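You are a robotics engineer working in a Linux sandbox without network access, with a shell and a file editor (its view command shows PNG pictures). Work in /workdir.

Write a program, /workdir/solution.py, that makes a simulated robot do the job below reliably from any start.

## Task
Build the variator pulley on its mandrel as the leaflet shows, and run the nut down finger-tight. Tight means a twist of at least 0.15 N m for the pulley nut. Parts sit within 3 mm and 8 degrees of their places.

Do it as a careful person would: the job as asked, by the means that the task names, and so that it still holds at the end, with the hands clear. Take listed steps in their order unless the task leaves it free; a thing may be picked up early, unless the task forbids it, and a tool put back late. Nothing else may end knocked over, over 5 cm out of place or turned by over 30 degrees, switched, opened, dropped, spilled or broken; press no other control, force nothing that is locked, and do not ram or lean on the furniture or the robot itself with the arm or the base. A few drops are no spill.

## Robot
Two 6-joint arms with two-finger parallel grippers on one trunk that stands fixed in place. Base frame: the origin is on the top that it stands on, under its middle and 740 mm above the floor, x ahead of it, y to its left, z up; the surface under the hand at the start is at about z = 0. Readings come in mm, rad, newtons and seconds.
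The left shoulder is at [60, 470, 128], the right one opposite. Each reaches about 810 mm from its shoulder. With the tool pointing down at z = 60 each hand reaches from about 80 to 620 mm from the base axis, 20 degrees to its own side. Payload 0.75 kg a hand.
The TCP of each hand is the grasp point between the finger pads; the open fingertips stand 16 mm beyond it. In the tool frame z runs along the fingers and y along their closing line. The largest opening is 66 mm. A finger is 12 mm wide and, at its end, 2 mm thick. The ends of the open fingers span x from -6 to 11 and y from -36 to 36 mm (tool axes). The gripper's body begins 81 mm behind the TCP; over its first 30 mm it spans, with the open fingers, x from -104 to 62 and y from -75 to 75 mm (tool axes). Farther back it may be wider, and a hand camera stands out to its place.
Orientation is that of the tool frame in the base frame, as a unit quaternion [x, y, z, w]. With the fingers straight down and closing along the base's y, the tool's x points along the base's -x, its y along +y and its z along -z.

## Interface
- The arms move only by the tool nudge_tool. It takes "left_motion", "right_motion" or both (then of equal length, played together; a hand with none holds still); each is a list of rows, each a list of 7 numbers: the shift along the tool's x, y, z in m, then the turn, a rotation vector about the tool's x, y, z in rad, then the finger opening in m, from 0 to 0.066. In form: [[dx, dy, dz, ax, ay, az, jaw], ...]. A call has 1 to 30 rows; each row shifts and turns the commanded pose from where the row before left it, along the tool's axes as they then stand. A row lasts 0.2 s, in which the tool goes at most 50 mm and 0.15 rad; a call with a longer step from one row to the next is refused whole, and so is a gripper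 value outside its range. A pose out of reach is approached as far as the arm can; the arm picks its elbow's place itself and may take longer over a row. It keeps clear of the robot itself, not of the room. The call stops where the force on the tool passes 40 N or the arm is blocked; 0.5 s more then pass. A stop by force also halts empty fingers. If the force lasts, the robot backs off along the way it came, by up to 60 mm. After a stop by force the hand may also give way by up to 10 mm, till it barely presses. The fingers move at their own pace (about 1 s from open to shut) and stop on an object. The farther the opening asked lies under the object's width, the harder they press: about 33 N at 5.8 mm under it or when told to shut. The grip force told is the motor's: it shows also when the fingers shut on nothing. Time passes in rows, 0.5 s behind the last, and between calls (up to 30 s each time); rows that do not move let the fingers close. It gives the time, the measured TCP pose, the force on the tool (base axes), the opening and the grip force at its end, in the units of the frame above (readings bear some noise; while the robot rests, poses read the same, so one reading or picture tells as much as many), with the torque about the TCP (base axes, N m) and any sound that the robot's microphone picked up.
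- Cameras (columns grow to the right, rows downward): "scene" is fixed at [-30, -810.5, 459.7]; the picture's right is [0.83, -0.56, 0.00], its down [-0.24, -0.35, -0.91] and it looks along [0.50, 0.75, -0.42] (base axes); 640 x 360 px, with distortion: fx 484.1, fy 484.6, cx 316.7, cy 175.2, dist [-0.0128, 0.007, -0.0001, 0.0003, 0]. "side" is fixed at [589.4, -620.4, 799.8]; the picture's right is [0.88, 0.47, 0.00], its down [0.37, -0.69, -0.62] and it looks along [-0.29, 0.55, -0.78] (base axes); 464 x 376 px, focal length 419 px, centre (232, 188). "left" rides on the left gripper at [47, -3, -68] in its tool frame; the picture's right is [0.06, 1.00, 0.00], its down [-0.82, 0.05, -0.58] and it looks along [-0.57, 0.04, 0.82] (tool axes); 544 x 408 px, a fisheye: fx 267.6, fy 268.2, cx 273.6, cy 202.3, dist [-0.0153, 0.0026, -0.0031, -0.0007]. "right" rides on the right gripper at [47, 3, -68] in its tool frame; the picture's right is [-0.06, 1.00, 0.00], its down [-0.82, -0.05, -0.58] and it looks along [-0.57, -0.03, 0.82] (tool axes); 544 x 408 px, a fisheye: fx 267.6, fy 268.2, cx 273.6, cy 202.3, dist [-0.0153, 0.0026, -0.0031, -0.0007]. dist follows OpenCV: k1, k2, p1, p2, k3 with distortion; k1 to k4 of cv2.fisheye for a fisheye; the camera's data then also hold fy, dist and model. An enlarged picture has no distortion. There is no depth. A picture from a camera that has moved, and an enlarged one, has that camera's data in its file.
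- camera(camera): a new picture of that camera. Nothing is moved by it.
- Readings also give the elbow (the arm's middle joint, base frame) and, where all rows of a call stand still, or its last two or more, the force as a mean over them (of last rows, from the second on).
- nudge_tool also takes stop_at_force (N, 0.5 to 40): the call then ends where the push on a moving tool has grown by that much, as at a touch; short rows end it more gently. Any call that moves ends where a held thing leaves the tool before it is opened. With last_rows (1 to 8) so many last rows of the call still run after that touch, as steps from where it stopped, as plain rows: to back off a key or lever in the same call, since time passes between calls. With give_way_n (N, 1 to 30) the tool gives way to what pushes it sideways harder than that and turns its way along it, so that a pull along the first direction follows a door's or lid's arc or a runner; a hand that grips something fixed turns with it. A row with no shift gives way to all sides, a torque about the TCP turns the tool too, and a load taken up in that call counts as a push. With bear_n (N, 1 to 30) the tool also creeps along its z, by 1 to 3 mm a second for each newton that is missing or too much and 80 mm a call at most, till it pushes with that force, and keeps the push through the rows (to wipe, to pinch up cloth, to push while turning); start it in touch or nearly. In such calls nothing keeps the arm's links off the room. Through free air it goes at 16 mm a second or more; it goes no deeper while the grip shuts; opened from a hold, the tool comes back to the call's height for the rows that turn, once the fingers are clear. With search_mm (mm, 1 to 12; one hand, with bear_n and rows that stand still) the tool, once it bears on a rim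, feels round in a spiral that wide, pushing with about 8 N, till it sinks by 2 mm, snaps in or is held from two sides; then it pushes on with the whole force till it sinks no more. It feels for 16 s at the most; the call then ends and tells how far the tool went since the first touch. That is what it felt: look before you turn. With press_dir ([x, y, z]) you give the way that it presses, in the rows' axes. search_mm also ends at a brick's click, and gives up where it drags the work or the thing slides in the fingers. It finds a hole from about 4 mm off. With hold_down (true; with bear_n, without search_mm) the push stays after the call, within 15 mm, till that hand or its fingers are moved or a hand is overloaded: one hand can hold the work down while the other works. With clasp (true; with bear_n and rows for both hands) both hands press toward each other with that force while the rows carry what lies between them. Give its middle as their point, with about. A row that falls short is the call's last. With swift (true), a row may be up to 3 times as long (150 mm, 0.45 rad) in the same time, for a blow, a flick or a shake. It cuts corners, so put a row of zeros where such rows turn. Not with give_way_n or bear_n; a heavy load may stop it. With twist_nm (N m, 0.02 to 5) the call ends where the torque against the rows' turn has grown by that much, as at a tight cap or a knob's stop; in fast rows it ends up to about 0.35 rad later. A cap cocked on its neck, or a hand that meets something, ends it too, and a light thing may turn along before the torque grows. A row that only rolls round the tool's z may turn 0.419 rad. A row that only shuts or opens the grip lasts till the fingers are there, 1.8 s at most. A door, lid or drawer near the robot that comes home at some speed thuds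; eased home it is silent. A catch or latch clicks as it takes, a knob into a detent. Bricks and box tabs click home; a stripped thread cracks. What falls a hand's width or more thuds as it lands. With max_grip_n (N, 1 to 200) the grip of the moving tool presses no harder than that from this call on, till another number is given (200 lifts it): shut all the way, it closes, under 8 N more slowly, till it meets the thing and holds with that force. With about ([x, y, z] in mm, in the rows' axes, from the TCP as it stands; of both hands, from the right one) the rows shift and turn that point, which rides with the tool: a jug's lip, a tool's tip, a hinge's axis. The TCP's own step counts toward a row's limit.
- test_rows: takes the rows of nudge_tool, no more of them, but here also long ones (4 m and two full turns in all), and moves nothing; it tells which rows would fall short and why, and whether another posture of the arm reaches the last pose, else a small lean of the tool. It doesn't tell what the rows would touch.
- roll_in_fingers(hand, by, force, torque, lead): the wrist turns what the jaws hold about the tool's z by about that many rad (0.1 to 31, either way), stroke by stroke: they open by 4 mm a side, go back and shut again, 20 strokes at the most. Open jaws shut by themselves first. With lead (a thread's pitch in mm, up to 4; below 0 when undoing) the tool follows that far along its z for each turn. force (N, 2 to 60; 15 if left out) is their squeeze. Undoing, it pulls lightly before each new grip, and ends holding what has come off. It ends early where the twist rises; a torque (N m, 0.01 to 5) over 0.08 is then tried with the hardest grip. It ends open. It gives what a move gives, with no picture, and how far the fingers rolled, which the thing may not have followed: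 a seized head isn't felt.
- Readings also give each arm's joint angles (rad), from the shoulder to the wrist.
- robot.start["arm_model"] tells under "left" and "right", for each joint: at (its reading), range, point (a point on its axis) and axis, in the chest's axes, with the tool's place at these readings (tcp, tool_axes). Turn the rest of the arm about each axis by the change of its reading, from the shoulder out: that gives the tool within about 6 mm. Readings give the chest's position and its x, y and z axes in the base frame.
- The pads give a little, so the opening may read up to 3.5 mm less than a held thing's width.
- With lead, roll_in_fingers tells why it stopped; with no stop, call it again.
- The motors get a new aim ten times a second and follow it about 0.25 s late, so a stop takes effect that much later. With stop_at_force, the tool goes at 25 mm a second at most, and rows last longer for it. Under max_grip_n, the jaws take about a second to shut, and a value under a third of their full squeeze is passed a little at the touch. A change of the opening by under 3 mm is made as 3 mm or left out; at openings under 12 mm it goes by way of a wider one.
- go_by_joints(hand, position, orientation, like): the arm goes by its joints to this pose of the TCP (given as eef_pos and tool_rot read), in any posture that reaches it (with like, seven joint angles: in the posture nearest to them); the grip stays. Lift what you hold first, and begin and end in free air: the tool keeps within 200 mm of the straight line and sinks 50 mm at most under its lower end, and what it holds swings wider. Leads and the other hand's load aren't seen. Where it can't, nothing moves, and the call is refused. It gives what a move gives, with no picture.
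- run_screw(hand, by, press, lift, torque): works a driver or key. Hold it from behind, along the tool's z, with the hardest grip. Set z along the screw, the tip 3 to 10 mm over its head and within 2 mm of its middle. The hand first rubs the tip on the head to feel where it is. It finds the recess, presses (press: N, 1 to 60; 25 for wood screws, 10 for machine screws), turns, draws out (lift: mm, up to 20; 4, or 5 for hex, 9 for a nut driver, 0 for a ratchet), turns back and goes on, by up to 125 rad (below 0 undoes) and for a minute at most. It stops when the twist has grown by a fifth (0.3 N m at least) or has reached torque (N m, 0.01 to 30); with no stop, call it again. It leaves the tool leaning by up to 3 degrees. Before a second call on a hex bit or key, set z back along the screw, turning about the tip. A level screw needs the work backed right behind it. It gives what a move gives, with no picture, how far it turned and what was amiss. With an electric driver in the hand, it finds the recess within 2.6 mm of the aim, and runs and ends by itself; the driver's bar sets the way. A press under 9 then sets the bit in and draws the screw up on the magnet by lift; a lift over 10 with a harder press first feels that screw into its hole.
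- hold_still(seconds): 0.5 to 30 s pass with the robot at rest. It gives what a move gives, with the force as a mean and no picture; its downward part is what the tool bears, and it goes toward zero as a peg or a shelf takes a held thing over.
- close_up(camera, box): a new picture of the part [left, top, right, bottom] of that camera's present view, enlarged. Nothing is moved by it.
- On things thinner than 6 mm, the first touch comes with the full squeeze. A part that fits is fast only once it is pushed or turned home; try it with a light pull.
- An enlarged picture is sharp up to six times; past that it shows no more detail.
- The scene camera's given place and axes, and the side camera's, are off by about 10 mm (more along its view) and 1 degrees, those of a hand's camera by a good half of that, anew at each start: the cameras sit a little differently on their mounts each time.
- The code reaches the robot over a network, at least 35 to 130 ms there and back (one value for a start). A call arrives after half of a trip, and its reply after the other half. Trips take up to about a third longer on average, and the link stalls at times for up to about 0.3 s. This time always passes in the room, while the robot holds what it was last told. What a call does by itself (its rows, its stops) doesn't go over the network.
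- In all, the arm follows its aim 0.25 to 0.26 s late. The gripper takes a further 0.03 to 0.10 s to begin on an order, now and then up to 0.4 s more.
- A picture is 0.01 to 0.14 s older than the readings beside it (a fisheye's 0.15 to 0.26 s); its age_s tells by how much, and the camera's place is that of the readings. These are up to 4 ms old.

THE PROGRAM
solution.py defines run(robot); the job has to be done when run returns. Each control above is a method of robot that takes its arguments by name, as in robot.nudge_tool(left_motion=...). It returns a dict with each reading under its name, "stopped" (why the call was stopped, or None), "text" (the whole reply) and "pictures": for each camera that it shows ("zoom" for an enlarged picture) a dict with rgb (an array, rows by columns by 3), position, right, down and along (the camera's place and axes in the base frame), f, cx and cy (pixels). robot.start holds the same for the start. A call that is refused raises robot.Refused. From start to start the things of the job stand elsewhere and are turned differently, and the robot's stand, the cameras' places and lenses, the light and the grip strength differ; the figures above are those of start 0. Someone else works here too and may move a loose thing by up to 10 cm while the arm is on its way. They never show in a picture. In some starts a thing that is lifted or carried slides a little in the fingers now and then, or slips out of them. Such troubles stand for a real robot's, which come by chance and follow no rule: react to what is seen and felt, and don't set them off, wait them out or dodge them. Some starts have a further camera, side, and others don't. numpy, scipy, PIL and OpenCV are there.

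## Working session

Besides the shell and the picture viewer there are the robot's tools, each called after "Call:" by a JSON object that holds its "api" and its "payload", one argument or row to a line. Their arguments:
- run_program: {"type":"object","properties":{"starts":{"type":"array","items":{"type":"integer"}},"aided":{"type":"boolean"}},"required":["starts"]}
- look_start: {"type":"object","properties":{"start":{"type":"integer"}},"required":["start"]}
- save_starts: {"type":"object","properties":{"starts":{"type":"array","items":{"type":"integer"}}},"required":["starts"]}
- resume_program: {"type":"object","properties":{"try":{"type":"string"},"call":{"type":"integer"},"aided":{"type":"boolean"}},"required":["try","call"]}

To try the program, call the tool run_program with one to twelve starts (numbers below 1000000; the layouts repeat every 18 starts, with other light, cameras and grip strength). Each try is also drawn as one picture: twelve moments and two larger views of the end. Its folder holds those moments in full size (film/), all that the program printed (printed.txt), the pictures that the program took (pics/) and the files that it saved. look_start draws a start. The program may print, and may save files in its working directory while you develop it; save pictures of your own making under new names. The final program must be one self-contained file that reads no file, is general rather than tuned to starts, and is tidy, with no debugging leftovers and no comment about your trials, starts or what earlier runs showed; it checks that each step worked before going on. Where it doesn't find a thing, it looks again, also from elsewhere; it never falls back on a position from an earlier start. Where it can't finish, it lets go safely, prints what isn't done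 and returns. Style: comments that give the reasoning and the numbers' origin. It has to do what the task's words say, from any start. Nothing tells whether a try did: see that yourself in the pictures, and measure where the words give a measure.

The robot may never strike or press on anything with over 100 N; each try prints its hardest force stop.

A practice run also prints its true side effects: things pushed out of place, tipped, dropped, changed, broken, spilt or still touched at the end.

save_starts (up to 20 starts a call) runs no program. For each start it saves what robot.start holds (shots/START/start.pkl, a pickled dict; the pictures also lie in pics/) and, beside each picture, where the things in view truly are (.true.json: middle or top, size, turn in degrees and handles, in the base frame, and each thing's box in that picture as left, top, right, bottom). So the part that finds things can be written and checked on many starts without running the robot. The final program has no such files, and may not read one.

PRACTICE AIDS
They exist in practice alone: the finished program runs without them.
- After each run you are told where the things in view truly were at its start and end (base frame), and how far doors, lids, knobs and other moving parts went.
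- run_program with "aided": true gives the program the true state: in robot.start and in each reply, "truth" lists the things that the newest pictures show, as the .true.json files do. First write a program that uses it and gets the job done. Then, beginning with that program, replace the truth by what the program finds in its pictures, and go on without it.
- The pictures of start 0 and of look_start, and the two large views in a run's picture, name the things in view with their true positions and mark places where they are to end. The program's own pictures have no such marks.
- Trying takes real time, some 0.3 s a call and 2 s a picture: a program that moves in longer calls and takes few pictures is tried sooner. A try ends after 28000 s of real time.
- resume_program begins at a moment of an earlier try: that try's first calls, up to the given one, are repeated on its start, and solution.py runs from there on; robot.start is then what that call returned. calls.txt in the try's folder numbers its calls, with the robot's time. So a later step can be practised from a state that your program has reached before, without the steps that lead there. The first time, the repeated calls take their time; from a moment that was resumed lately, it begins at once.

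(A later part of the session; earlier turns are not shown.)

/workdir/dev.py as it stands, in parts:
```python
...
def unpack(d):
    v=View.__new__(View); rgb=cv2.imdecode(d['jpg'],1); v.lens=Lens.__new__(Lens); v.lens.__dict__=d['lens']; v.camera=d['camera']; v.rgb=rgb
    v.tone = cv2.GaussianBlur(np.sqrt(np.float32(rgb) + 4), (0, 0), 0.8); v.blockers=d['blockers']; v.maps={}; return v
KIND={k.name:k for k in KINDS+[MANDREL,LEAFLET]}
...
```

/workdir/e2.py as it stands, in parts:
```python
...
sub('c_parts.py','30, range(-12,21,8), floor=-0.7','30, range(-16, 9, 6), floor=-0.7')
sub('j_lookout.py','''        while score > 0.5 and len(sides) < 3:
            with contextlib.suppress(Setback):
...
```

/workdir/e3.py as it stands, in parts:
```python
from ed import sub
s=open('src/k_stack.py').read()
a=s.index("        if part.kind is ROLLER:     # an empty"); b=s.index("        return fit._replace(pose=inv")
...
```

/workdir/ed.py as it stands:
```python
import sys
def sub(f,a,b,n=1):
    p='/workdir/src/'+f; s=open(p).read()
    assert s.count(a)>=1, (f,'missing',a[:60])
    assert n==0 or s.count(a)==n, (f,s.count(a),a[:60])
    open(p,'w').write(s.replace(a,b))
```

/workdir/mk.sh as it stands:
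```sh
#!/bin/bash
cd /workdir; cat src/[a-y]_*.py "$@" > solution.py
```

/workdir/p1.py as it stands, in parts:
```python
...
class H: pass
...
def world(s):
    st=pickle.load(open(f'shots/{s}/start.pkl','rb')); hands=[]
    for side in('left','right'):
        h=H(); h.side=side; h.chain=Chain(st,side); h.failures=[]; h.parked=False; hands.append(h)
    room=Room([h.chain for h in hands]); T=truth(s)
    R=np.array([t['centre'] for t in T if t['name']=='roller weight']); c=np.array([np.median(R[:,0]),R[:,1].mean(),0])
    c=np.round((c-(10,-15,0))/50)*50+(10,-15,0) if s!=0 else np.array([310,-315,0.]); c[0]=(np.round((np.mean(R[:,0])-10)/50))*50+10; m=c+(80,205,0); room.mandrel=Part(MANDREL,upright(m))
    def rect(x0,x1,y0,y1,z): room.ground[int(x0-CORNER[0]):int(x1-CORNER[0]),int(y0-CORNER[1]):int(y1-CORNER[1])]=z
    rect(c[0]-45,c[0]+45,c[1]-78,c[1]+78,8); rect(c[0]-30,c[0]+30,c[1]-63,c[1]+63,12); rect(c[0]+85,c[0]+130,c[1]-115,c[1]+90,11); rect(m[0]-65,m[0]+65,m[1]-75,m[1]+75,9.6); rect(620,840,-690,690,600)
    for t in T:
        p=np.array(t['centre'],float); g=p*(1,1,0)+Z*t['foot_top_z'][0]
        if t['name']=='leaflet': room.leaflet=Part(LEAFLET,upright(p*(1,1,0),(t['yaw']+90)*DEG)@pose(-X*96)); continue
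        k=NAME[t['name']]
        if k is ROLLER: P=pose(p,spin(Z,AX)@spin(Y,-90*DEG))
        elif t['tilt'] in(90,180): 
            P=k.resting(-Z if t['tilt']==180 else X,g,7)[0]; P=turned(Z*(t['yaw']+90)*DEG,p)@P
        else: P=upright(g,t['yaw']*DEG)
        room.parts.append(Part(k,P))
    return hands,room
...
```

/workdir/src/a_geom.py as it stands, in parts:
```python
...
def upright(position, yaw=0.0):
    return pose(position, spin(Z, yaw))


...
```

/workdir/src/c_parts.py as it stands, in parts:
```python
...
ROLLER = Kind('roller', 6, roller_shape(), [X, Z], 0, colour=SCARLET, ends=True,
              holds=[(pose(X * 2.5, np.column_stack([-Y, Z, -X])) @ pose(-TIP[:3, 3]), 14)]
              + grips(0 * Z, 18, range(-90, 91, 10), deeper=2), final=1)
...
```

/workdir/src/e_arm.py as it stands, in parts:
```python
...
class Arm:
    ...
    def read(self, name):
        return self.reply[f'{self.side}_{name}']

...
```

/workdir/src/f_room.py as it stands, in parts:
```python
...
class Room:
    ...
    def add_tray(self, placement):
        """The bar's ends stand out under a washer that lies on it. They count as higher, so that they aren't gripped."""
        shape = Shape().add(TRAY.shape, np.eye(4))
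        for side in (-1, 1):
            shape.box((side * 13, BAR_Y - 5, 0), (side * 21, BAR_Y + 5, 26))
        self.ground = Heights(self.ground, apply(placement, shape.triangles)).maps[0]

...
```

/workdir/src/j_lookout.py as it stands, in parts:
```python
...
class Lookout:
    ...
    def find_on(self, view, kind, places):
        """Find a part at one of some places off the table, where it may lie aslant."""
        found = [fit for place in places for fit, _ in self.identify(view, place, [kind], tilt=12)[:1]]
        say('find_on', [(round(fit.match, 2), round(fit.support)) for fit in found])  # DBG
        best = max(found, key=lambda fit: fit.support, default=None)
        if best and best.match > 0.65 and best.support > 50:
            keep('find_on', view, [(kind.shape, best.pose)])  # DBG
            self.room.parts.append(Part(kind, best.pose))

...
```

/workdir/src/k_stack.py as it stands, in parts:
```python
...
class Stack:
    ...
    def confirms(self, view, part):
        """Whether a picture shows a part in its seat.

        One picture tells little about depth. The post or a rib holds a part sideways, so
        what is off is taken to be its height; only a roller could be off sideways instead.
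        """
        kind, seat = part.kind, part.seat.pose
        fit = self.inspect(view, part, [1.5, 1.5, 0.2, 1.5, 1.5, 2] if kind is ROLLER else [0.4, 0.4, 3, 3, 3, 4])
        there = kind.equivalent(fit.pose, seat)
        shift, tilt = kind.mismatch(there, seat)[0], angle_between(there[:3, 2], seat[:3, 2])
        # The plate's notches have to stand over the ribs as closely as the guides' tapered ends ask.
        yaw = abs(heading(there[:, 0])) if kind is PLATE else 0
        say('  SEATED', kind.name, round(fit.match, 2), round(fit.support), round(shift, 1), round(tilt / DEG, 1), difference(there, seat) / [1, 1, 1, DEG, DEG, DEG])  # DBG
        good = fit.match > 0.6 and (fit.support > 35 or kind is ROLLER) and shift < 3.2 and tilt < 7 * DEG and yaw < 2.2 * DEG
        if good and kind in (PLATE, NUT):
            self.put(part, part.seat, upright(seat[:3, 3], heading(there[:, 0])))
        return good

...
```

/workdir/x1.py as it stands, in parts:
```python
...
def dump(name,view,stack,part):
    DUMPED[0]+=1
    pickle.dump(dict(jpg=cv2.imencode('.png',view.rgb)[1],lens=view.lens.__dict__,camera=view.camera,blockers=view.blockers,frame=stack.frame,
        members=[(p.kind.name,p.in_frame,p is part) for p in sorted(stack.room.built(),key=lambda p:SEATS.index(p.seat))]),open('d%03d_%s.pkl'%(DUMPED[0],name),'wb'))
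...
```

```bash
cd /workdir; cat > e4.py <<'EOF'
from ed import sub
sub('k_stack.py','fit.match > 0.6 and (fit.support > 35 or kind is ROLLER) and','fit.match > 0.63 and fit.support > 45 and')
sub('j_lookout.py','best.match > 0.65 and best.support > 50','best.match > 0.68 and best.support > 80')
s=open('p1.py').read()
s=s.replace("rect(c[0]-30,c[0]+30,c[1]-63,c[1]+63,12); rect(c[0]+85,c[0]+130,c[1]-115,c[1]+90,11); ","room.add_tray(upright(m+(27.5,-220,0))); ")
open('p1.py','w').write(s)
s=open('x1.py').read()
s=s.replace("camera=view.camera,blockers=view.blockers,","camera=view.camera,table=view.table,blockers=view.blockers,")
open('x1.py','w').write(s)
s=open('dev.py').read()
s=s.replace("v.maps={}; return v","v.maps={}; v.table=d.get('table',np.zeros(3)); return v")
open('dev.py','w').write(s)
EOF
python e4.py; export OMP_NUM_THREADS=1; (python p1.py 0 1 2 3 4 5 6 7 8 > v/o1.txt & python p1.py 9 10 11 12 13 14 15 16 17 > v/o2.txt; wait); cat v/o1.txt v/o2.txt | sed 's/bush:.*plate:/ plate:/' | cut -c1-260; cat runs/02[34]*/out.txt | grep "SEATED roller" | awk '{print $4}' | sort -n | head -5 | tr '\n' ' '
```

```text
0 13s/5  plate: l4[0>0](230,0) r0[0>0]  guide: r0[0>0]  guide: r1[10>10]  guide: r3[20>20]  washer: r0[2>2]  nut: r0[0>0]
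1 23s/9  plate: r2[18>18]  guide: r0[0>0]  guide: r1[10>10]  guide: l18[50>40](345,159) r9[50>40]  washer: r0[4>4]  nut: l5[10>10](200,50) r0[8>8]
2 18s/6  plate: l1[6>6]  guide: r2[20>20]  guide: l3[10>10]  guide: r3[20>20]  washer: r5[16>16]  nut: l0[8>8]
3 37s/11  plate: l2[18>18]  guide: r1[10>10]  guide: r6[10>10](200,-50) l2[20>20]  guide: r5[10>10](200,-50) l1[10>10]  washer: r1[16>16]  nut: l2[16>16]
4 12s/7  plate: l1[12>12]  guide: r0[0>0]  guide: r0[0>0]  guide: r5[10>10](220,-160) r0[0>0]  washer: r0[2>2]  nut: r0[0>0]
5 11s/4  plate: l0[0>0]  guide: l1[10>10]  guide: l0[0>0]  guide: r2[20>20]  washer: r1[16>16]  nut: l0[0>0]
6 10s/5  plate: l0[0>0]  guide: l1[10>10]  guide: r5[0>0](230,-10) l0[0>0]  guide: r4[20>20]  washer: r5[16>16]  nut: l1[16>16]
7 22s/4  plate: l0[0>0]  guide:~6 l7[0>0]  guide: r5[10>10](180,-10) l1[10>10]  guide: INF  washer: r2[16>16]  nut: l0[8>8]
8 5s/1  plate: l4[24>24]  guide: r0[0>0]  guide: r1[10>10]  guide: r2[20>20]  washer: r0[2>2]  nut: r0[0>0]
9 45s/10  plate: l1[6>6]  guide: l2[20>20]  guide: r5[0>0](200,-50) l1[10>10]  guide: l13[0>0](155,119) l9[40>50](450,170) l0[0>0]  washer: r6[4>4](200,-50) l1[10>10]  nut: r5[10>10](200,-50) l0[8>8]
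10 23s/6  plate: l0[0>0]  guide: l0[0>0]  guide: r4[0>0](200,-10) l0[0>0]  guide: l6[30>30]  washer: r3[16>16]  nut: l0[8>8]
11 26s/13  plate: l4[24>24]  guide: r0[0>0]  guide: l5[0>0](200,50) r1[10>10]  guide: r3[20>20]  washer: r1[4>4]  nut: l4[8>8](280,0) r0[8>8]
12 18s/6  plate: l0[0>0]  guide: r1[10>10]  guide: l3[20>20]  guide: l14[0>0](419,325) l9[40>50](350,170) l0[0>0]  washer: r1[10>10]  nut: l0[0>0]
13 10s/5  plate: l1[18>18]  guide: r0[0>0]  guide: r0[0>0]  guide: r5[30>30]  washer: r0[4>4]  nut: r6[30>30](130,-330) r0[0>0]
14 13s/7  plate: l4[24>24]  guide: r0[0>0]  guide:~2 r12[40>50](300,-110) r1[10>10]  guide: r2[10>10]  washer: r1[4>4]  nut: r0[8>8]
15 20s/6  plate: l0[0>0]  guide: l0[0>0]  guide: r4[10>10](280,-10) l0[0>0]  guide: r4[0>0](230,10) l0[0>0]  washer: r5[4>4](230,10) l0[4>4]  nut: l0[0>0]
16 17s/4  plate: l0[0>0]  guide: r2[10>10]  guide: r4[30>30]  guide: r5[30>30]  washer: r1[16>16]  nut: l0[0>0]
17 8s/5  plate: l2[18>18]  guide: r0[0>0]  guide: r3[10>10]  guide: r8[40>40](250,-160) r0[0>0]  washer: r0[2>2]  nut: l2[16>16]
34 36 41 41 43 
```

```bash
cd /workdir; ./mk.sh x1.py; OMP_NUM_THREADS=1 python mock.py 10 2>&1 | tail -5
```

```text
SETBACK it is not as it was
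washer: it is not as it was
SETBACK it is not as it was
The pulley is built, and the nut is down and tight with about 0.35 N m.
10 calls 471 pics 115 t 986 cpu 127
```

Call:
{"api": "run_program", "payload": {
  "starts": [17,28,30,37,39,45]
}}

```text
start 17: the program ran to its end; ended at 1202 s after 663 calls; force stops 0; side effects: none; picture: runs/026_start17/film.png
truly, at the start (base frame, mm): steel bush middle [186.0, -75.0, 17.0], turned 88.0 degrees; sliding pulley face middle [341.0, 120.0, 19.0], turned -106.0 degrees; ramp plate middle [141.0, 213.0, 5.0], turned -66.0 degrees; roller weight middle [191.0, -220.0, 17.0], turned -90.0 degrees; roller weight middle [191.0, -265.0, 17.0], turned -90.0 degrees; roller weight middle [191.0, -310.0, 17.0], turned -90.0 degrees; roller weight middle [229.0, -220.0, 17.0], turned -90.0 degrees; roller weight middle [229.0, -265.0, 17.0], turned -90.0 degrees; roller weight middle [229.0, -310.0, 17.0], turned -90.0 degrees; slide guide middle [137.0, -65.0, 10.0], turned -20.0 degrees; slide guide middle [39.0, -115.0, 10.0], turned -6.0 degrees; slide guide middle [373.0, -357.0, 10.0], turned 138.0 degrees; thick washer middle [321.0, -296.0, 14.0], turned -107.0 degrees; pulley nut middle [303.0, 240.0, 7.0], turned 33.0 degrees; leaflet middle [532.0, -84.0, 133.0], turned -90.0 degrees
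truly, at the end (base frame, mm): steel bush middle [290.0, -60.0, 61.0], turned 80.0 degrees; sliding pulley face middle [290.0, -60.0, 63.0], turned -115.0 degrees; ramp plate middle [290.0, -60.0, 82.0], turned 4.0 degrees; roller weight middle [305.0, -82.0, 67.0], turned -55.0 degrees; roller weight middle [301.0, -37.0, 67.0], turned -115.0 degrees; roller weight middle [275.0, -39.0, 67.0], turned 125.0 degrees; roller weight middle [316.0, -58.0, 67.0], turned -175.0 degrees; roller weight middle [264.0, -62.0, 67.0], turned 5.0 degrees; roller weight middle [279.0, -84.0, 67.0], turned -115.0 degrees; slide guide middle [321.0, -39.0, 80.0], turned 36.0 degrees; slide guide middle [256.0, -44.0, 80.0], turned 155.0 degrees; slide guide middle [293.0, -97.0, 80.0], turned -85.0 degrees; thick washer middle [290.0, -59.0, 89.0], turned -48.0 degrees; pulley nut middle [290.0, -60.0, 97.0], turned -44.0 degrees
The pulley is built, and the nut is down and tight with about 0.32 N m.

start 28: the program ran to its end; ended at 1259 s after 694 calls; force stops 0; side effects: none; picture: runs/026_start28/film.png
truly, at the start (base frame, mm): steel bush middle [141.0, 44.0, 17.0], turned -116.0 degrees; sliding pulley face middle [211.0, 287.0, 19.0], turned 23.0 degrees; ramp plate middle [224.0, 496.0, 5.0], turned 143.0 degrees; roller weight middle [143.0, -70.0, 17.0], turned -89.0 degrees; roller weight middle [141.0, -115.0, 17.0], turned -90.0 degrees; roller weight middle [141.0, -160.0, 17.0], turned -90.0 degrees; roller weight middle [179.0, -70.0, 17.0], turned -90.0 degrees; roller weight middle [179.0, -115.0, 17.0], turned -90.0 degrees; roller weight middle [179.0, -160.0, 17.0], turned -90.0 degrees; slide guide middle [295.0, -290.0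, 10.0], turned 61.0 degrees; slide guide middle [109.0, 5.0, 10.0], turned -174.0 degrees; slide guide middle [336.0, 130.0, 10.0], turned 162.0 degrees; thick washer middle [271.0, -171.0, 10.0], turned -97.0 degrees; pulley nut middle [330.0, -36.0, 7.0], turned 128.0 degrees; leaflet middle [484.0, 90.0, 133.0], turned -90.0 degrees
truly, at the end (base frame, mm): steel bush middle [240.0, 90.0, 61.0], turned -169.0 degrees; sliding pulley face middle [240.0, 90.0, 63.0], turned 4.0 degrees; ramp plate middle [240.0, 90.0, 82.0], turned 123.0 degrees; roller weight middle [214.0, 87.0, 67.0], turned 4.0 degrees; roller weight middle [228.0, 67.0, 67.0], turned -116.0 degrees; roller weight middle [251.0, 113.0, 67.0], turned -116.0 degrees; roller weight middle [255.0, 68.0, 67.0], turned -56.0 degrees; roller weight middle [266.0, 91.0, 67.0], turned 4.0 degrees; roller weight middle [225.0, 111.0, 67.0], turned -56.0 degrees; slide guide middle [271.0, 110.0, 80.0], turned 33.0 degrees; slide guide middle [207.0, 106.0, 80.0], turned 154.0 degrees; slide guide middle [242.0, 53.0, 80.0], turned -86.0 degrees; thick washer middle [240.0, 90.0, 89.0], turned -119.0 degrees; pulley nut middle [240.0, 90.0, 97.0], turned 76.0 degrees
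The pulley is built, and the nut is down and tight with about 0.31 N m.

start 30: the program ran to its end; ended at 949 s after 462 calls; force stops 0; side effects: none; picture: runs/026_start30/film.png
truly, at the start (base frame, mm): steel bush middle [45.0, 324.0, 17.0], turned 5.0 degrees; sliding pulley face middle [169.0, 254.0, 19.0], turned 74.0 degrees; ramp plate middle [344.0, 382.0, 5.0], turned 153.0 degrees; roller weight middle [191.0, -120.0, 17.0], turned -90.0 degrees; roller weight middle [192.0, -165.0, 17.0], turned -87.0 degrees; roller weight middle [199.0, -210.0, 17.0], turned -94.0 degrees; roller weight middle [223.0, -120.0, 17.0], turned -88.0 degrees; roller weight middle [229.0, -165.0, 17.0], turned -90.0 degrees; roller weight middle [229.0, -210.0, 17.0], turned -90.0 degrees; slide guide middle [130.0, 70.0, 10.0], turned 46.0 degrees; slide guide middle [367.0, 57.0, 6.0], turned 118.0 degrees; slide guide middle [378.0, -58.0, 10.0], turned -128.0 degrees; thick washer middle [316.0, -244.0, 18.0], turned -89.0 degrees; pulley nut middle [310.0, 228.0, 7.0], turned 124.0 degrees; leaflet middle [504.0, -53.0, 133.0], turned -90.0 degrees
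truly, at the end (base frame, mm): steel bush middle [290.0, 40.0, 61.0], turned -96.0 degrees; sliding pulley face middle [290.0, 40.0, 63.0], turned 133.0 degrees; ramp plate middle [290.0, 40.0, 82.0], turned 133.0 degrees; roller weight middle [308.0, 21.0, 67.0], turned 133.0 degrees; roller weight middle [282.0, 16.0, 67.0], turned -107.0 degrees; roller weight middle [297.0, 66.0, 67.0], turned -107.0 degrees; roller weight middle [315.0, 46.0, 67.0], turned 13.0 degrees; roller weight middle [272.0, 59.0, 67.0], turned -47.0 degrees; roller weight middle [265.0, 35.0, 67.0], turned -167.0 degrees; slide guide middle [317.0, 66.0, 80.0], turned 44.0 degrees; slide guide middle [379.0, 50.0, 6.0], turned 175.0 degrees; slide guide middle [298.0, 4.0, 80.0], turned -77.0 degrees; thick washer middle [316.0, -244.0, 18.0], turned -89.0 degrees; pulley nut middle [310.0, 228.0, 7.0], turned 124.0 degrees
slide guide: no grip on it is within reach
slide guide: no grip on it is within reach
slide guide: no grip on it is within reach
slide guide: no grip on it is within reach
slide guide: no grip on it is within reach
slide guide: no grip on it is within reach
slide guide: no grip on it is within reach
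slide guide: no grip on it is within reach
Not done: the slide guide could not be built in. Still to do: 1 x slide guide, 1 x washer, 1 x nut, tightening the nut.

start 37: the program ran to its end; ended at 1298 s after 722 calls; force stops 0; side effects: none; picture: runs/026_start37/film.png
truly, at the start (base frame, mm): steel bush middle [213.0, 307.0, 17.0], turned -43.0 degrees; sliding pulley face middle [213.0, -48.0, 19.0], turned 168.0 degrees; ramp plate middle [255.0, 119.0, 5.0], turned -107.0 degrees; roller weight middle [291.0, -220.0, 17.0], turned -90.0 degrees; roller weight middle [291.0, -265.0, 17.0], turned -90.0 degrees; roller weight middle [291.0, -310.0, 17.0], turned -90.0 degrees; roller weight middle [329.0, -220.0, 17.0], turned -90.0 degrees; roller weight middle [329.0, -265.0, 17.0], turned -90.0 degrees; roller weight middle [329.0, -310.0, 17.0], turned -90.0 degrees; slide guide middle [348.0, 52.0, 10.0], turned -111.0 degrees; slide guide middle [283.0, -411.0, 10.0], turned 108.0 degrees; slide guide middle [131.0, -215.0, 10.0], turned 73.0 degrees; thick washer middle [417.0, -344.0, 18.0], turned -90.0 degrees; pulley nut middle [504.0, 149.0, 7.0], turned 31.0 degrees; leaflet middle [576.0, -120.0, 133.0], turned -94.0 degrees
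truly, at the end (base frame, mm): sliding pulley face middle [390.0, -60.0, 63.0], turned 119.0 degrees; ramp plate middle [390.0, -60.0, 82.0], turned -122.0 degrees; roller weight middle [403.0, -83.0, 67.0], turned -61.0 degrees; roller weight middle [404.0, -38.0, 67.0], turned -121.0 degrees; roller weight middle [364.0, -60.0, 67.0], turned 179.0 degrees; roller weight middle [416.0, -60.0, 67.0], turned 179.0 degrees; roller weight middle [377.0, -38.0, 67.0], turned 119.0 degrees; roller weight middle [378.0, -83.0, 67.0], turned -121.0 degrees; slide guide middle [359.0, -41.0, 80.0], turned 149.0 degrees; slide guide middle [390.0, -97.0, 80.0], turned -91.0 degrees; slide guide middle [423.0, -42.0, 80.0], turned 29.0 degrees; thick washer middle [390.0, -60.0, 89.0], turned -8.0 degrees; pulley nut middle [390.0, -60.0, 97.0], turned -122.0 degrees
steel bush: the left hand fell short
nut: it is not as it was
The pulley is built, and the nut is down and tight with about 0.29 N m.

start 39: the program ran to its end; ended at 1372 s after 756 calls; force stops 0; side effects: none; picture: runs/026_start39/film.png
truly, at the start (base frame, mm): steel bush middle [248.0, 340.0, 17.0], turned -147.0 degrees; sliding pulley face middle [212.0, 101.0, 19.0], turned 6.0 degrees; ramp plate middle [496.0, 344.0, 5.0], turned -135.0 degrees; roller weight middle [291.0, -170.0, 17.0], turned -90.0 degrees; roller weight middle [291.0, -215.0, 17.0], turned -90.0 degrees; roller weight middle [292.0, -260.0, 17.0], turned -92.0 degrees; roller weight middle [329.0, -170.0, 17.0], turned -90.0 degrees; roller weight middle [329.0, -215.0, 17.0], turned -90.0 degrees; roller weight middle [329.0, -260.0, 17.0], turned -90.0 degrees; slide guide middle [122.0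, -200.0, 10.0], turned -93.0 degrees; slide guide middle [494.0, -238.0, 10.0], turned -108.0 degrees; slide guide middle [469.0, -87.0, 10.0], turned 171.0 degrees; thick washer middle [417.0, -294.0, 18.0], turned -90.0 degrees; pulley nut middle [460.0, 120.0, 7.0], turned -140.0 degrees; leaflet middle [601.0, 6.0, 133.0], turned -92.0 degrees
truly, at the end (base frame, mm): steel bush middle [390.0, -10.0, 61.0], turned -155.0 degrees; sliding pulley face middle [390.0, -10.0, 63.0], turned 12.0 degrees; ramp plate middle [390.0, -11.0, 82.0], turned -109.0 degrees; roller weight middle [407.0, -29.0, 67.0], turned -48.0 degrees; roller weight middle [398.0, 15.0, 67.0], turned -108.0 degrees; roller weight middle [372.0, 9.0, 67.0], turned -48.0 degrees; roller weight middle [415.0, -4.0, 67.0], turned -168.0 degrees; roller weight middle [364.0, -15.0, 67.0], turned 12.0 degrees; roller weight middle [382.0, -34.0, 67.0], turned -108.0 degrees; slide guide middle [417.0, 14.0, 80.0], turned 42.0 degrees; slide guide middle [397.0, -47.0, 80.0], turned -78.0 degrees; slide guide middle [354.0, 2.0, 80.0], turned 162.0 degrees; thick washer middle [389.0, -10.0, 89.0], turned -60.0 degrees; pulley nut middle [390.0, -10.0, 97.0], turned -154.0 degrees
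slide guide: it is not as it was
nut: the fingers missed it
The pulley is built, and the nut is down and tight with about 0.29 N m.

start 45: the program ran to its end; ended at 948 s after 519 calls; force stops 0; side effects: none; picture: runs/026_start45/film.png
truly, at the start (base frame, mm): steel bush middle [291.0, 364.0, 17.0], turned -120.0 degrees; sliding pulley face middle [253.0, 140.0, 19.0], turned 79.0 degrees; ramp plate middle [432.0, 345.0, 5.0], turned 18.0 degrees; roller weight middle [291.0, -120.0, 17.0], turned -90.0 degrees; roller weight middle [296.0, -165.0, 17.0], turned -89.0 degrees; roller weight middle [295.0, -210.0, 17.0], turned -90.0 degrees; roller weight middle [329.0, -120.0, 17.0], turned -90.0 degrees; roller weight middle [329.0, -165.0, 17.0], turned -90.0 degrees; roller weight middle [329.0, -210.0, 17.0], turned -90.0 degrees; slide guide middle [466.0, -152.0, 10.0], turned 33.0 degrees; slide guide middle [421.0, 139.0, 6.0], turned 83.0 degrees; slide guide middle [283.0, 51.0, 10.0], turned -62.0 degrees; thick washer middle [410.0, -186.0, 13.0], turned -89.0 degrees; pulley nut middle [481.0, -59.0, 7.0], turned 53.0 degrees; leaflet middle [627.0, 2.0, 133.0], turned -91.0 degrees
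truly, at the end (base frame, mm): steel bush middle [390.0, 40.0, 61.0], turned -136.0 degrees; sliding pulley face middle [390.0, 41.0, 63.0], turned 118.0 degrees; ramp plate middle [390.0, 40.0, 82.0], turned 0.0 degrees; roller weight middle [402.0, 18.0, 67.0], turned -62.0 degrees; roller weight middle [404.0, 63.0, 67.0], turned -122.0 degrees; roller weight middle [364.0, 42.0, 67.0], turned 178.0 degrees; roller weight middle [416.0, 40.0, 67.0], turned 178.0 degrees; roller weight middle [378.0, 63.0, 67.0], turned -62.0 degrees; roller weight middle [376.0, 19.0, 67.0], turned -122.0 degrees; slide guide middle [269.0, -50.0, 10.0], turned 28.0 degrees; slide guide middle [421.0, 139.0, 6.0], turned 83.0 degrees; slide guide middle [389.0, 3.0, 80.0], turned -91.0 degrees; thick washer middle [410.0, -186.0, 13.0], turned -89.0 degrees; pulley nut middle [481.0, -59.0, 7.0], turned 53.0 degrees
slide guide: it is not as it was
slide guide: it is not as it was
slide guide: it is not as it was
slide guide: it is not as it was
slide guide: it is not as it was
slide guide: it is not as it was
slide guide: it is not as it was
slide guide: it is not as it was
Not done: the slide guide could not be built in. Still to do: 2 x slide guide, 1 x washer, 1 x nut, tightening the nut.
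```

```bash
cd /workdir && ls && ls src && wc -l src/*.py && grep -v "creep\|sink\|\[k" runs/026_start30/out.txt | head -150
```

```text
a1.py
arm.pkl
c1.py
c5.py
dev.py
e.py
e1.py
e2.py
e3.py
e4.py
ed.py
g1.py
m2.py
m3.py
m4.py
m5.py
m6.py
mk.sh
mock.py
mont.py
old
p1.py
p2.py
p3.py
p4.py
pics
room.pkl
runs
s1.py
s2.py
s3.py
s4.py
s5.py
shots
solution.py
src
start0
t.py
t1.py
t2.py
t3.py
t4.py
t5.py
t6.py
t7.py
tr.py
v
v1.py
x1.py
x2.py
a_geom.py
b_view.py
c_parts.py
d_kin.py
e_arm.py
f_room.py
g_hand.py
h_calibrate.py
i_chart.py
j_lookout.py
k_stack.py
l_plan.py
m_nut.py
n_job.py
   216 src/a_geom.py
   230 src/b_view.py
   270 src/c_parts.py
    87 src/d_kin.py
    89 src/e_arm.py
   122 src/f_room.py
   226 src/g_hand.py
    63 src/h_calibrate.py
   125 src/i_chart.py
   181 src/j_lookout.py
   121 src/k_stack.py
   126 src/l_plan.py
   110 src/m_nut.py
   284 src/n_job.py
  2250 total
rough [(0.4, array([274.,  44.])), (0.52, array([314.,  20.]))]
sight right 0.86 [-6.22 17.18 -9.85 -1.83 -3.86  0.22]
sight right 0.79 [-1.65 -1.4  -0.43 -0.04  0.12  0.22]
sight right 0.84 [-0.81 -0.6  -0.13 -0.08 -0.08 -0.07]
sight right 0.84 [-0.02 -0.25 -0.53 -0.01 -0.02  0.08]
sight right 0.84 [ 0.29  0.23  0.52 -0.17  0.   -0.21]
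sight left 0.83 [  9.62 -13.29  -0.05  -0.46  -0.1   -6.62]
sight left 0.81 [-0.62  1.33  0.81  0.1   0.25  0.07]
sight left 0.82 [ 0.1   1.42 -0.22  0.11 -0.08  0.07]
sight left 0.81 [ 0.22 -0.12 -0.32  0.36  0.06  0.02]
sight left 0.81 [-0.57 -0.3  -0.17 -0.25 -0.06 -0.06]
tray 0.9 (0.7669634226590736, 336.8724220010296) (0.4675337011376051, 59.83485920791819) [  27.57 -220.22    0.4 ] -0.6640446809096702
examine [170. 256.   8.] 116 [('sliding face', 0.8, 416), ('sliding face', 0.8, 416), ('ramp plate', 0.35, -35)]
examine [344. 380.   0.] 84 [('ramp plate', 0.75, 273), ('ramp plate', 0.75, 271)]
examine [ 226. -206.    8.] 20 [('roller', 0.77, 118), ('roller', 0.77, 118), ('roller', 0.42, 6)]
examine [ 316.  -242.    18.4] 34 [('washer', 0.81, 147), ('washer', 0.81, 147), ('washer', 0.81, 145)]
examine [ 200. -208.    8.] 20 [('roller', 0.8, 127), ('roller', 0.8, 127), ('roller', 0.29, -36)]
examine [ 228. -160.    8.] 20 [('roller', 0.81, 132), ('roller', 0.81, 132), ('roller', 0.34, -20)]
examine [ 192. -162.    8.] 20 [('roller', 0.81, 133), ('roller', 0.81, 133), ('roller', 0.35, -18)]
examine [ 222. -114.    8.] 20 [('roller', 0.8, 131), ('roller', 0.8, 131), ('roller', 0.31, -30)]
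examine [ 192. -116.    8.] 20 [('roller', 0.82, 123), ('roller', 0.82, 123), ('roller', 0.39, -4)]
examine [308. 230.   0.] 26 [('nut', 0.79, 165), ('nut', 0.78, 164), ('slide guide', 0.51, 37)]
examine [128.  68.   0.] 20 [('slide guide', 0.81, 138), ('slide guide', 0.81, 137), ('slide guide', 0.72, 95)]
examine [380. -54.   0.] 20 [('slide guide', 0.82, 122), ('slide guide', 0.82, 122), ('slide guide', 0.68, 92)]
examine [ 46. 328.   0.] 20 [('steel bush', 0.82, 178), ('slide guide', 0.36, -11), ('steel bush', 0.36, -16)]
examine [364.  58.   0.] 26 [('slide guide', 0.73, 96), ('slide guide', 0.73, 96), ('slide guide', 0.6, 68)]
survey 247.6 [('sliding face', array([168.82, 255.68,  19.13])), ('ramp plate', array([342.55, 384.9 ,   4.09])), ('roller', array([ 230.84, -208.66,   18.38])), ('washer', array([ 314.65, -242.85,   17.98])), ('roller', array([ 198.52, -209.55,   16.3 ])), ('roller', array([ 228.66, -164.5 ,   16.8 ])), ('roller', array([ 191.76, -164.61,   16.49])), ('roller', array([ 222.92, -119.62,   16.66])), ('roller', array([ 190.85, -119.4 ,   17.13])), ('nut', array([309.18, 230.11,   6.33])), ('slide guide', array([130.98,  70.81,  10.58])), ('slide guide', array([379.49, -55.81,  10.47])), ('steel bush', array([ 44.03, 325.83,  16.21])), ('slide guide', array([367.66,  59.  ,   6.32]))] [291.03  41.8    0.  ] [array([ 0.25, -0.13,  0.19,  0.02,  0.24, -5.18]), array([-1.49, -0.48, -0.19,  4.31,  1.11, -0.09])]
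choose steel bush 3.6 left 12 skew [0. 0. 0.] [ 44.03 325.83  16.21] 247.6
  hover 0.86 132 [ 0.64 -0.52  0.67 -0.14 -0.09  0.  ]
  colour 1.0
  grip 18.5 32.8 [ 1.28  0.32 -0.34]
   firm 0.84 136  moved 0.84 136
  hold 0.84 136 [ 0.54 -0.01 -0.02  0.16  0.23  0.08] 18.5
deliver left True [291.03  41.8   44.4 ] lean 28
  stack 0.84 123 [ 0.54 -0.19  1.19] [0.37 0.38 0.  ]
   firm 0.83 131  moved 0.83 131
  hold 0.83 131 [-0.08 -0.    0.07 -0.01  0.1  -0.01] 18.5
  stack 0.78 122 [-0.66  0.22 -0.18] [ 0.31  0.21 -0.01]
   colour 1.0
  SEATED steel bush 0.75 60 0.4 0.2 [0.04 0.02 0.38 0.09 0.2  0.  ]
choose sliding face 0.0 left 13 skew [0. 0. 0.] [168.82 255.68  19.13] 287.8
  hover 0.82 436 [-0.12 -0.25 -0.38  0.13 -0.28 -0.1 ]
  colour 0.96
  grip 27.6 32.9 [-0.23 -0.03 -0.48]
   firm 0.75 233  moved 0.75 233
  hold 0.75 233 [-0.07  0.07 -0.24  0.02 -0.15  0.1 ] 27.6
deliver left True [290.91  41.83  45.41] lean 0
  stack 0.81 174 [ 0.85 -1.39  0.2 ] [-0.02 -0.2  -0.  ]
   firm 0.79 258  moved 0.79 258
  hold 0.79 258 [ 0.03  0.01  0.01 -0.04  0.05  0.03] 27.6
  stack 0.78 230 [-0.37  1.35 -1.07] [ 0.07 -0.22  0.04]
   colour 0.97
  SEATED sliding face 0.79 343 0.0 0.1 [-0.03  0.04 -0.01  0.07  0.03 -0.  ]
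choose roller 2.9 right 0 skew [0. 0. 0.] [ 190.85 -119.4    17.13] 328.4
  hover 0.84 93 [ 0.3   0.13  0.45 -0.   -0.35  0.15]
  colour 1.0
  grip 12.8 33.3 [-0.73  0.9  -0.73]
   firm 0.83 78  moved 0.84 79
  hold 0.83 78 [ 0.14 -0.2   0.23 -0.02 -0.    0.09] 12.8
deliver right True [305.75  19.17  67.94] lean 0
  stack 0.78 237 [0.32 0.6  0.78] [-0.   -0.36  0.07]
   firm 0.84 81  moved 0.84 81
  hold 0.84 81 [ 0.22  0.04 -0.61 -0.13  0.   -0.02] 12.8
  stack 0.78 242 [-0.27  0.09  0.12] [ 0.28 -0.12  0.5 ]
   colour 1.0
  SEATED roller 0.67 49 1.1 1.4 [-1.1  -0.15  0.05 -1.19 -0.69 -0.23]
choose roller 2.9 left 0 skew [0. 0. 0.] [ 222.92 -119.62   16.66] 369.2
  hover 0.84 96 [ 1.8   0.63  1.56  0.02 -0.56  0.23]
  colour 0.99
  grip 12.8 33.0 [ 0.13  1.6  -2.89]
   firm 0.79 71  moved 0.79 71
  hold 0.79 71 [-0.03 -0.01  0.05  0.16 -0.    0.2 ] 12.8
deliver left True [318.2   43.88  68.84] lean 0
  stack 0.78 226 [-0.59  0.1  -0.68] [ 0.25  0.03 -0.02]
   firm 0.84 81  moved 0.83 80
  hold 0.84 81 [ 0.07  0.01 -0.02  0.03  0.   -0.24] 12.8
  stack 0.77 214 [-0.33  0.22 -0.04] [0.38 0.21 2.97]
   colour 0.96
  SEATED roller 0.65 45 1.1 0.5 [-0.14 -1.08  0.02  0.    0.12 -0.48]
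  stack 0.72 202 [-0.06 -0.23 -0.16] [ 0.16 -0.19 -0.03]
   colour 0.87
  SEATED roller 0.78 106 0.8 0.3 [-0.27 -0.75 -0.01 -0.   -0.26  0.12]
choose roller 3.4 right 0 skew [0. 0. 0.] [ 198.52 -209.55   16.3 ] 415.9
  hover 0.84 94 [-0.07 -0.41  0.93 -0.01 -0.17 -0.02]
  colour 1.0
  grip 12.8 32.6 [-0.7  -0.45 -0.2 ]
   firm 0.80 70  moved 0.81 72
  hold 0.8 70 [-0.14 -0.19 -0.4   0.15  0.   -1.68] 12.8
deliver right True [301.4   67.04  67.95] lean 15
  stack 0.77 229 [0.46 0.   0.12] [0.21 0.3  0.17]
   firm 0.83 76  moved 0.84 76
  hold 0.83 76 [-0.07  0.02  0.11 -0.06  0.    0.1 ] 12.8
  stack 0.8 245 [ 0.02 -0.05  0.27] [0.12 0.2  0.31]
   colour 1.0
  SEATED roller 0.74 52 1.1 0.6 [ 0.84 -0.71  0.02  0.49 -0.28 -0.3 ]
choose roller 3.3 left 0 skew [0. 0. 0.] [ 228.66 -164.5    16.8 ] 455.0
  hover 0.83 94 [ 2.35  0.8   1.47 -0.01 -0.66  0.42]
  colour 1.0
  grip 12.8 33.1 [ 0.66  1.5  -1.03]
   firm 0.82 65  moved 0.83 67
  hold 0.82 65 [-0.06  0.02  0.03  0.08 -0.   -0.02] 12.8
deliver left True [275.03  64.1   68.35] lean 15
  stack 0.72 106 [-0.29 -0.58 -0.5 ] [ 0.12 -0.19 -0.13]
   firm 0.82 67  moved 0.82 67
  hold 0.82 67 [ 0.07 -0.02 -0.14  0.18 -0.    0.04] 12.8
  stack 0.76 206 [ 0.06 -0.17 -0.14] [ 0.3  -0.09  3.51]
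   colour 0.99
  SEATED roller 0.84 125 0.5 1.2 [0.45 0.2  0.07 1.01 0.59 0.3 ]
choose roller 2.9 right 0 skew [0. 0. 0.] [ 230.84 -208.66   18.38] 492.0
  hover 0.84 96 [-2.57 -0.78 -0.49  0.   -0.09 -0.32]
  colour 1.0
  grip 12.8 33.6 [-0.59 -1.49 -1.67]
   firm 0.84 80  moved 0.84 80
  hold 0.84 80 [ 0.49 -0.16  0.16 -0.07 -0.   -0.37] 12.8
deliver right True [264.28  37.24  67.71] lean 15
  stack 0.76 208 [ 0.67 -0.64 -0.19] [-0.25  0.06  0.1 ]
   firm 0.81 74  moved 0.81 73
  hold 0.81 74 [ 0.1   0.   -0.29  0.2  -0.    0.07] 12.8
  stack 0.74 187 [0.73 0.52 0.31] [-0.23  0.18 -1.58]
   colour 0.89
  SEATED roller 0.8 80 0.8 0.3 [-0.55  0.57 -0.03  0.    0.13  0.28]
choose roller 2.6 right 0 skew [0. 0. 0.] [ 191.76 -164.61   16.49] 528.4
  hover 0.85 98 [-0.27 -0.03  0.91  0.01 -0.38  0.1 ]
  colour 0.99
  grip 12.8 32.9 [-0.31 -1.06  0.17]
   firm 0.83 75  moved 0.84 77
  hold 0.83 75 [ 0.03 -0.12 -0.48 -0.5  -0.    0.78] 12.8
deliver right True [282.17  16.77  67.83] lean 15
  stack 0.65 66 [-0.03 -0.37 -0.11] [-0.35 -0.09 -0.11]
   firm 0.79 69  moved 0.79 69
  hold 0.79 69 [ 0.08 -0.06 -0.07  0.09  0.    0.09] 12.8
  stack 0.71 166 [-0.26  0.62  0.17] [-0.31 -0.04  0.91]
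   colour 0.98
  SEATED roller 0.84 93 0.8 0.1 [-0.78 -0.17  0.05  0.07 -0.04 -0.01]
choose ramp plate 0.3 left 5 skew [0. 0. 0.] [342.55 384.9    4.09] 557.8
  hover 0.78 275 [ 0.02 -1.13  0.25 -0.29 -0.3  -0.26]
  colour 1.0
  grip 22.3 33.2 [-0.66 -0.67  0.25]
   firm 0.77 221  moved 0.77 221
  hold 0.77 221 [ 0.38  0.05 -0.37 -0.19  0.2  -0.04] 22.3
deliver left True [291.79  41.91  77.49] lean 0
  stack 0.77 175 [ 0.53 -0.68 -0.14] [ 0.4   0.02 -0.1 ]
   firm 0.79 237  moved 0.79 237
  hold 0.79 237 [-0.    0.05 -0.06  0.18  0.05  0.02] 22.3
  stack 0.67 117 [-0.94  0.83 -0.04] [ 0.44 -0.57  0.55]
   colour 1.0
  SEATED ramp plate 0.8 254 0.2 0.2 [ 0.   -0.13 -0.13 -0.05 -0.21 -0.26]
choose slide guide 1.0 right 53 skew [0. 0. 0.] [379.49 -55.81  10.47] 597.8
  hover 0.83 127 [-1.01 -1.38  0.95 -1.78  1.71 -0.43]
  colour 1.0
```

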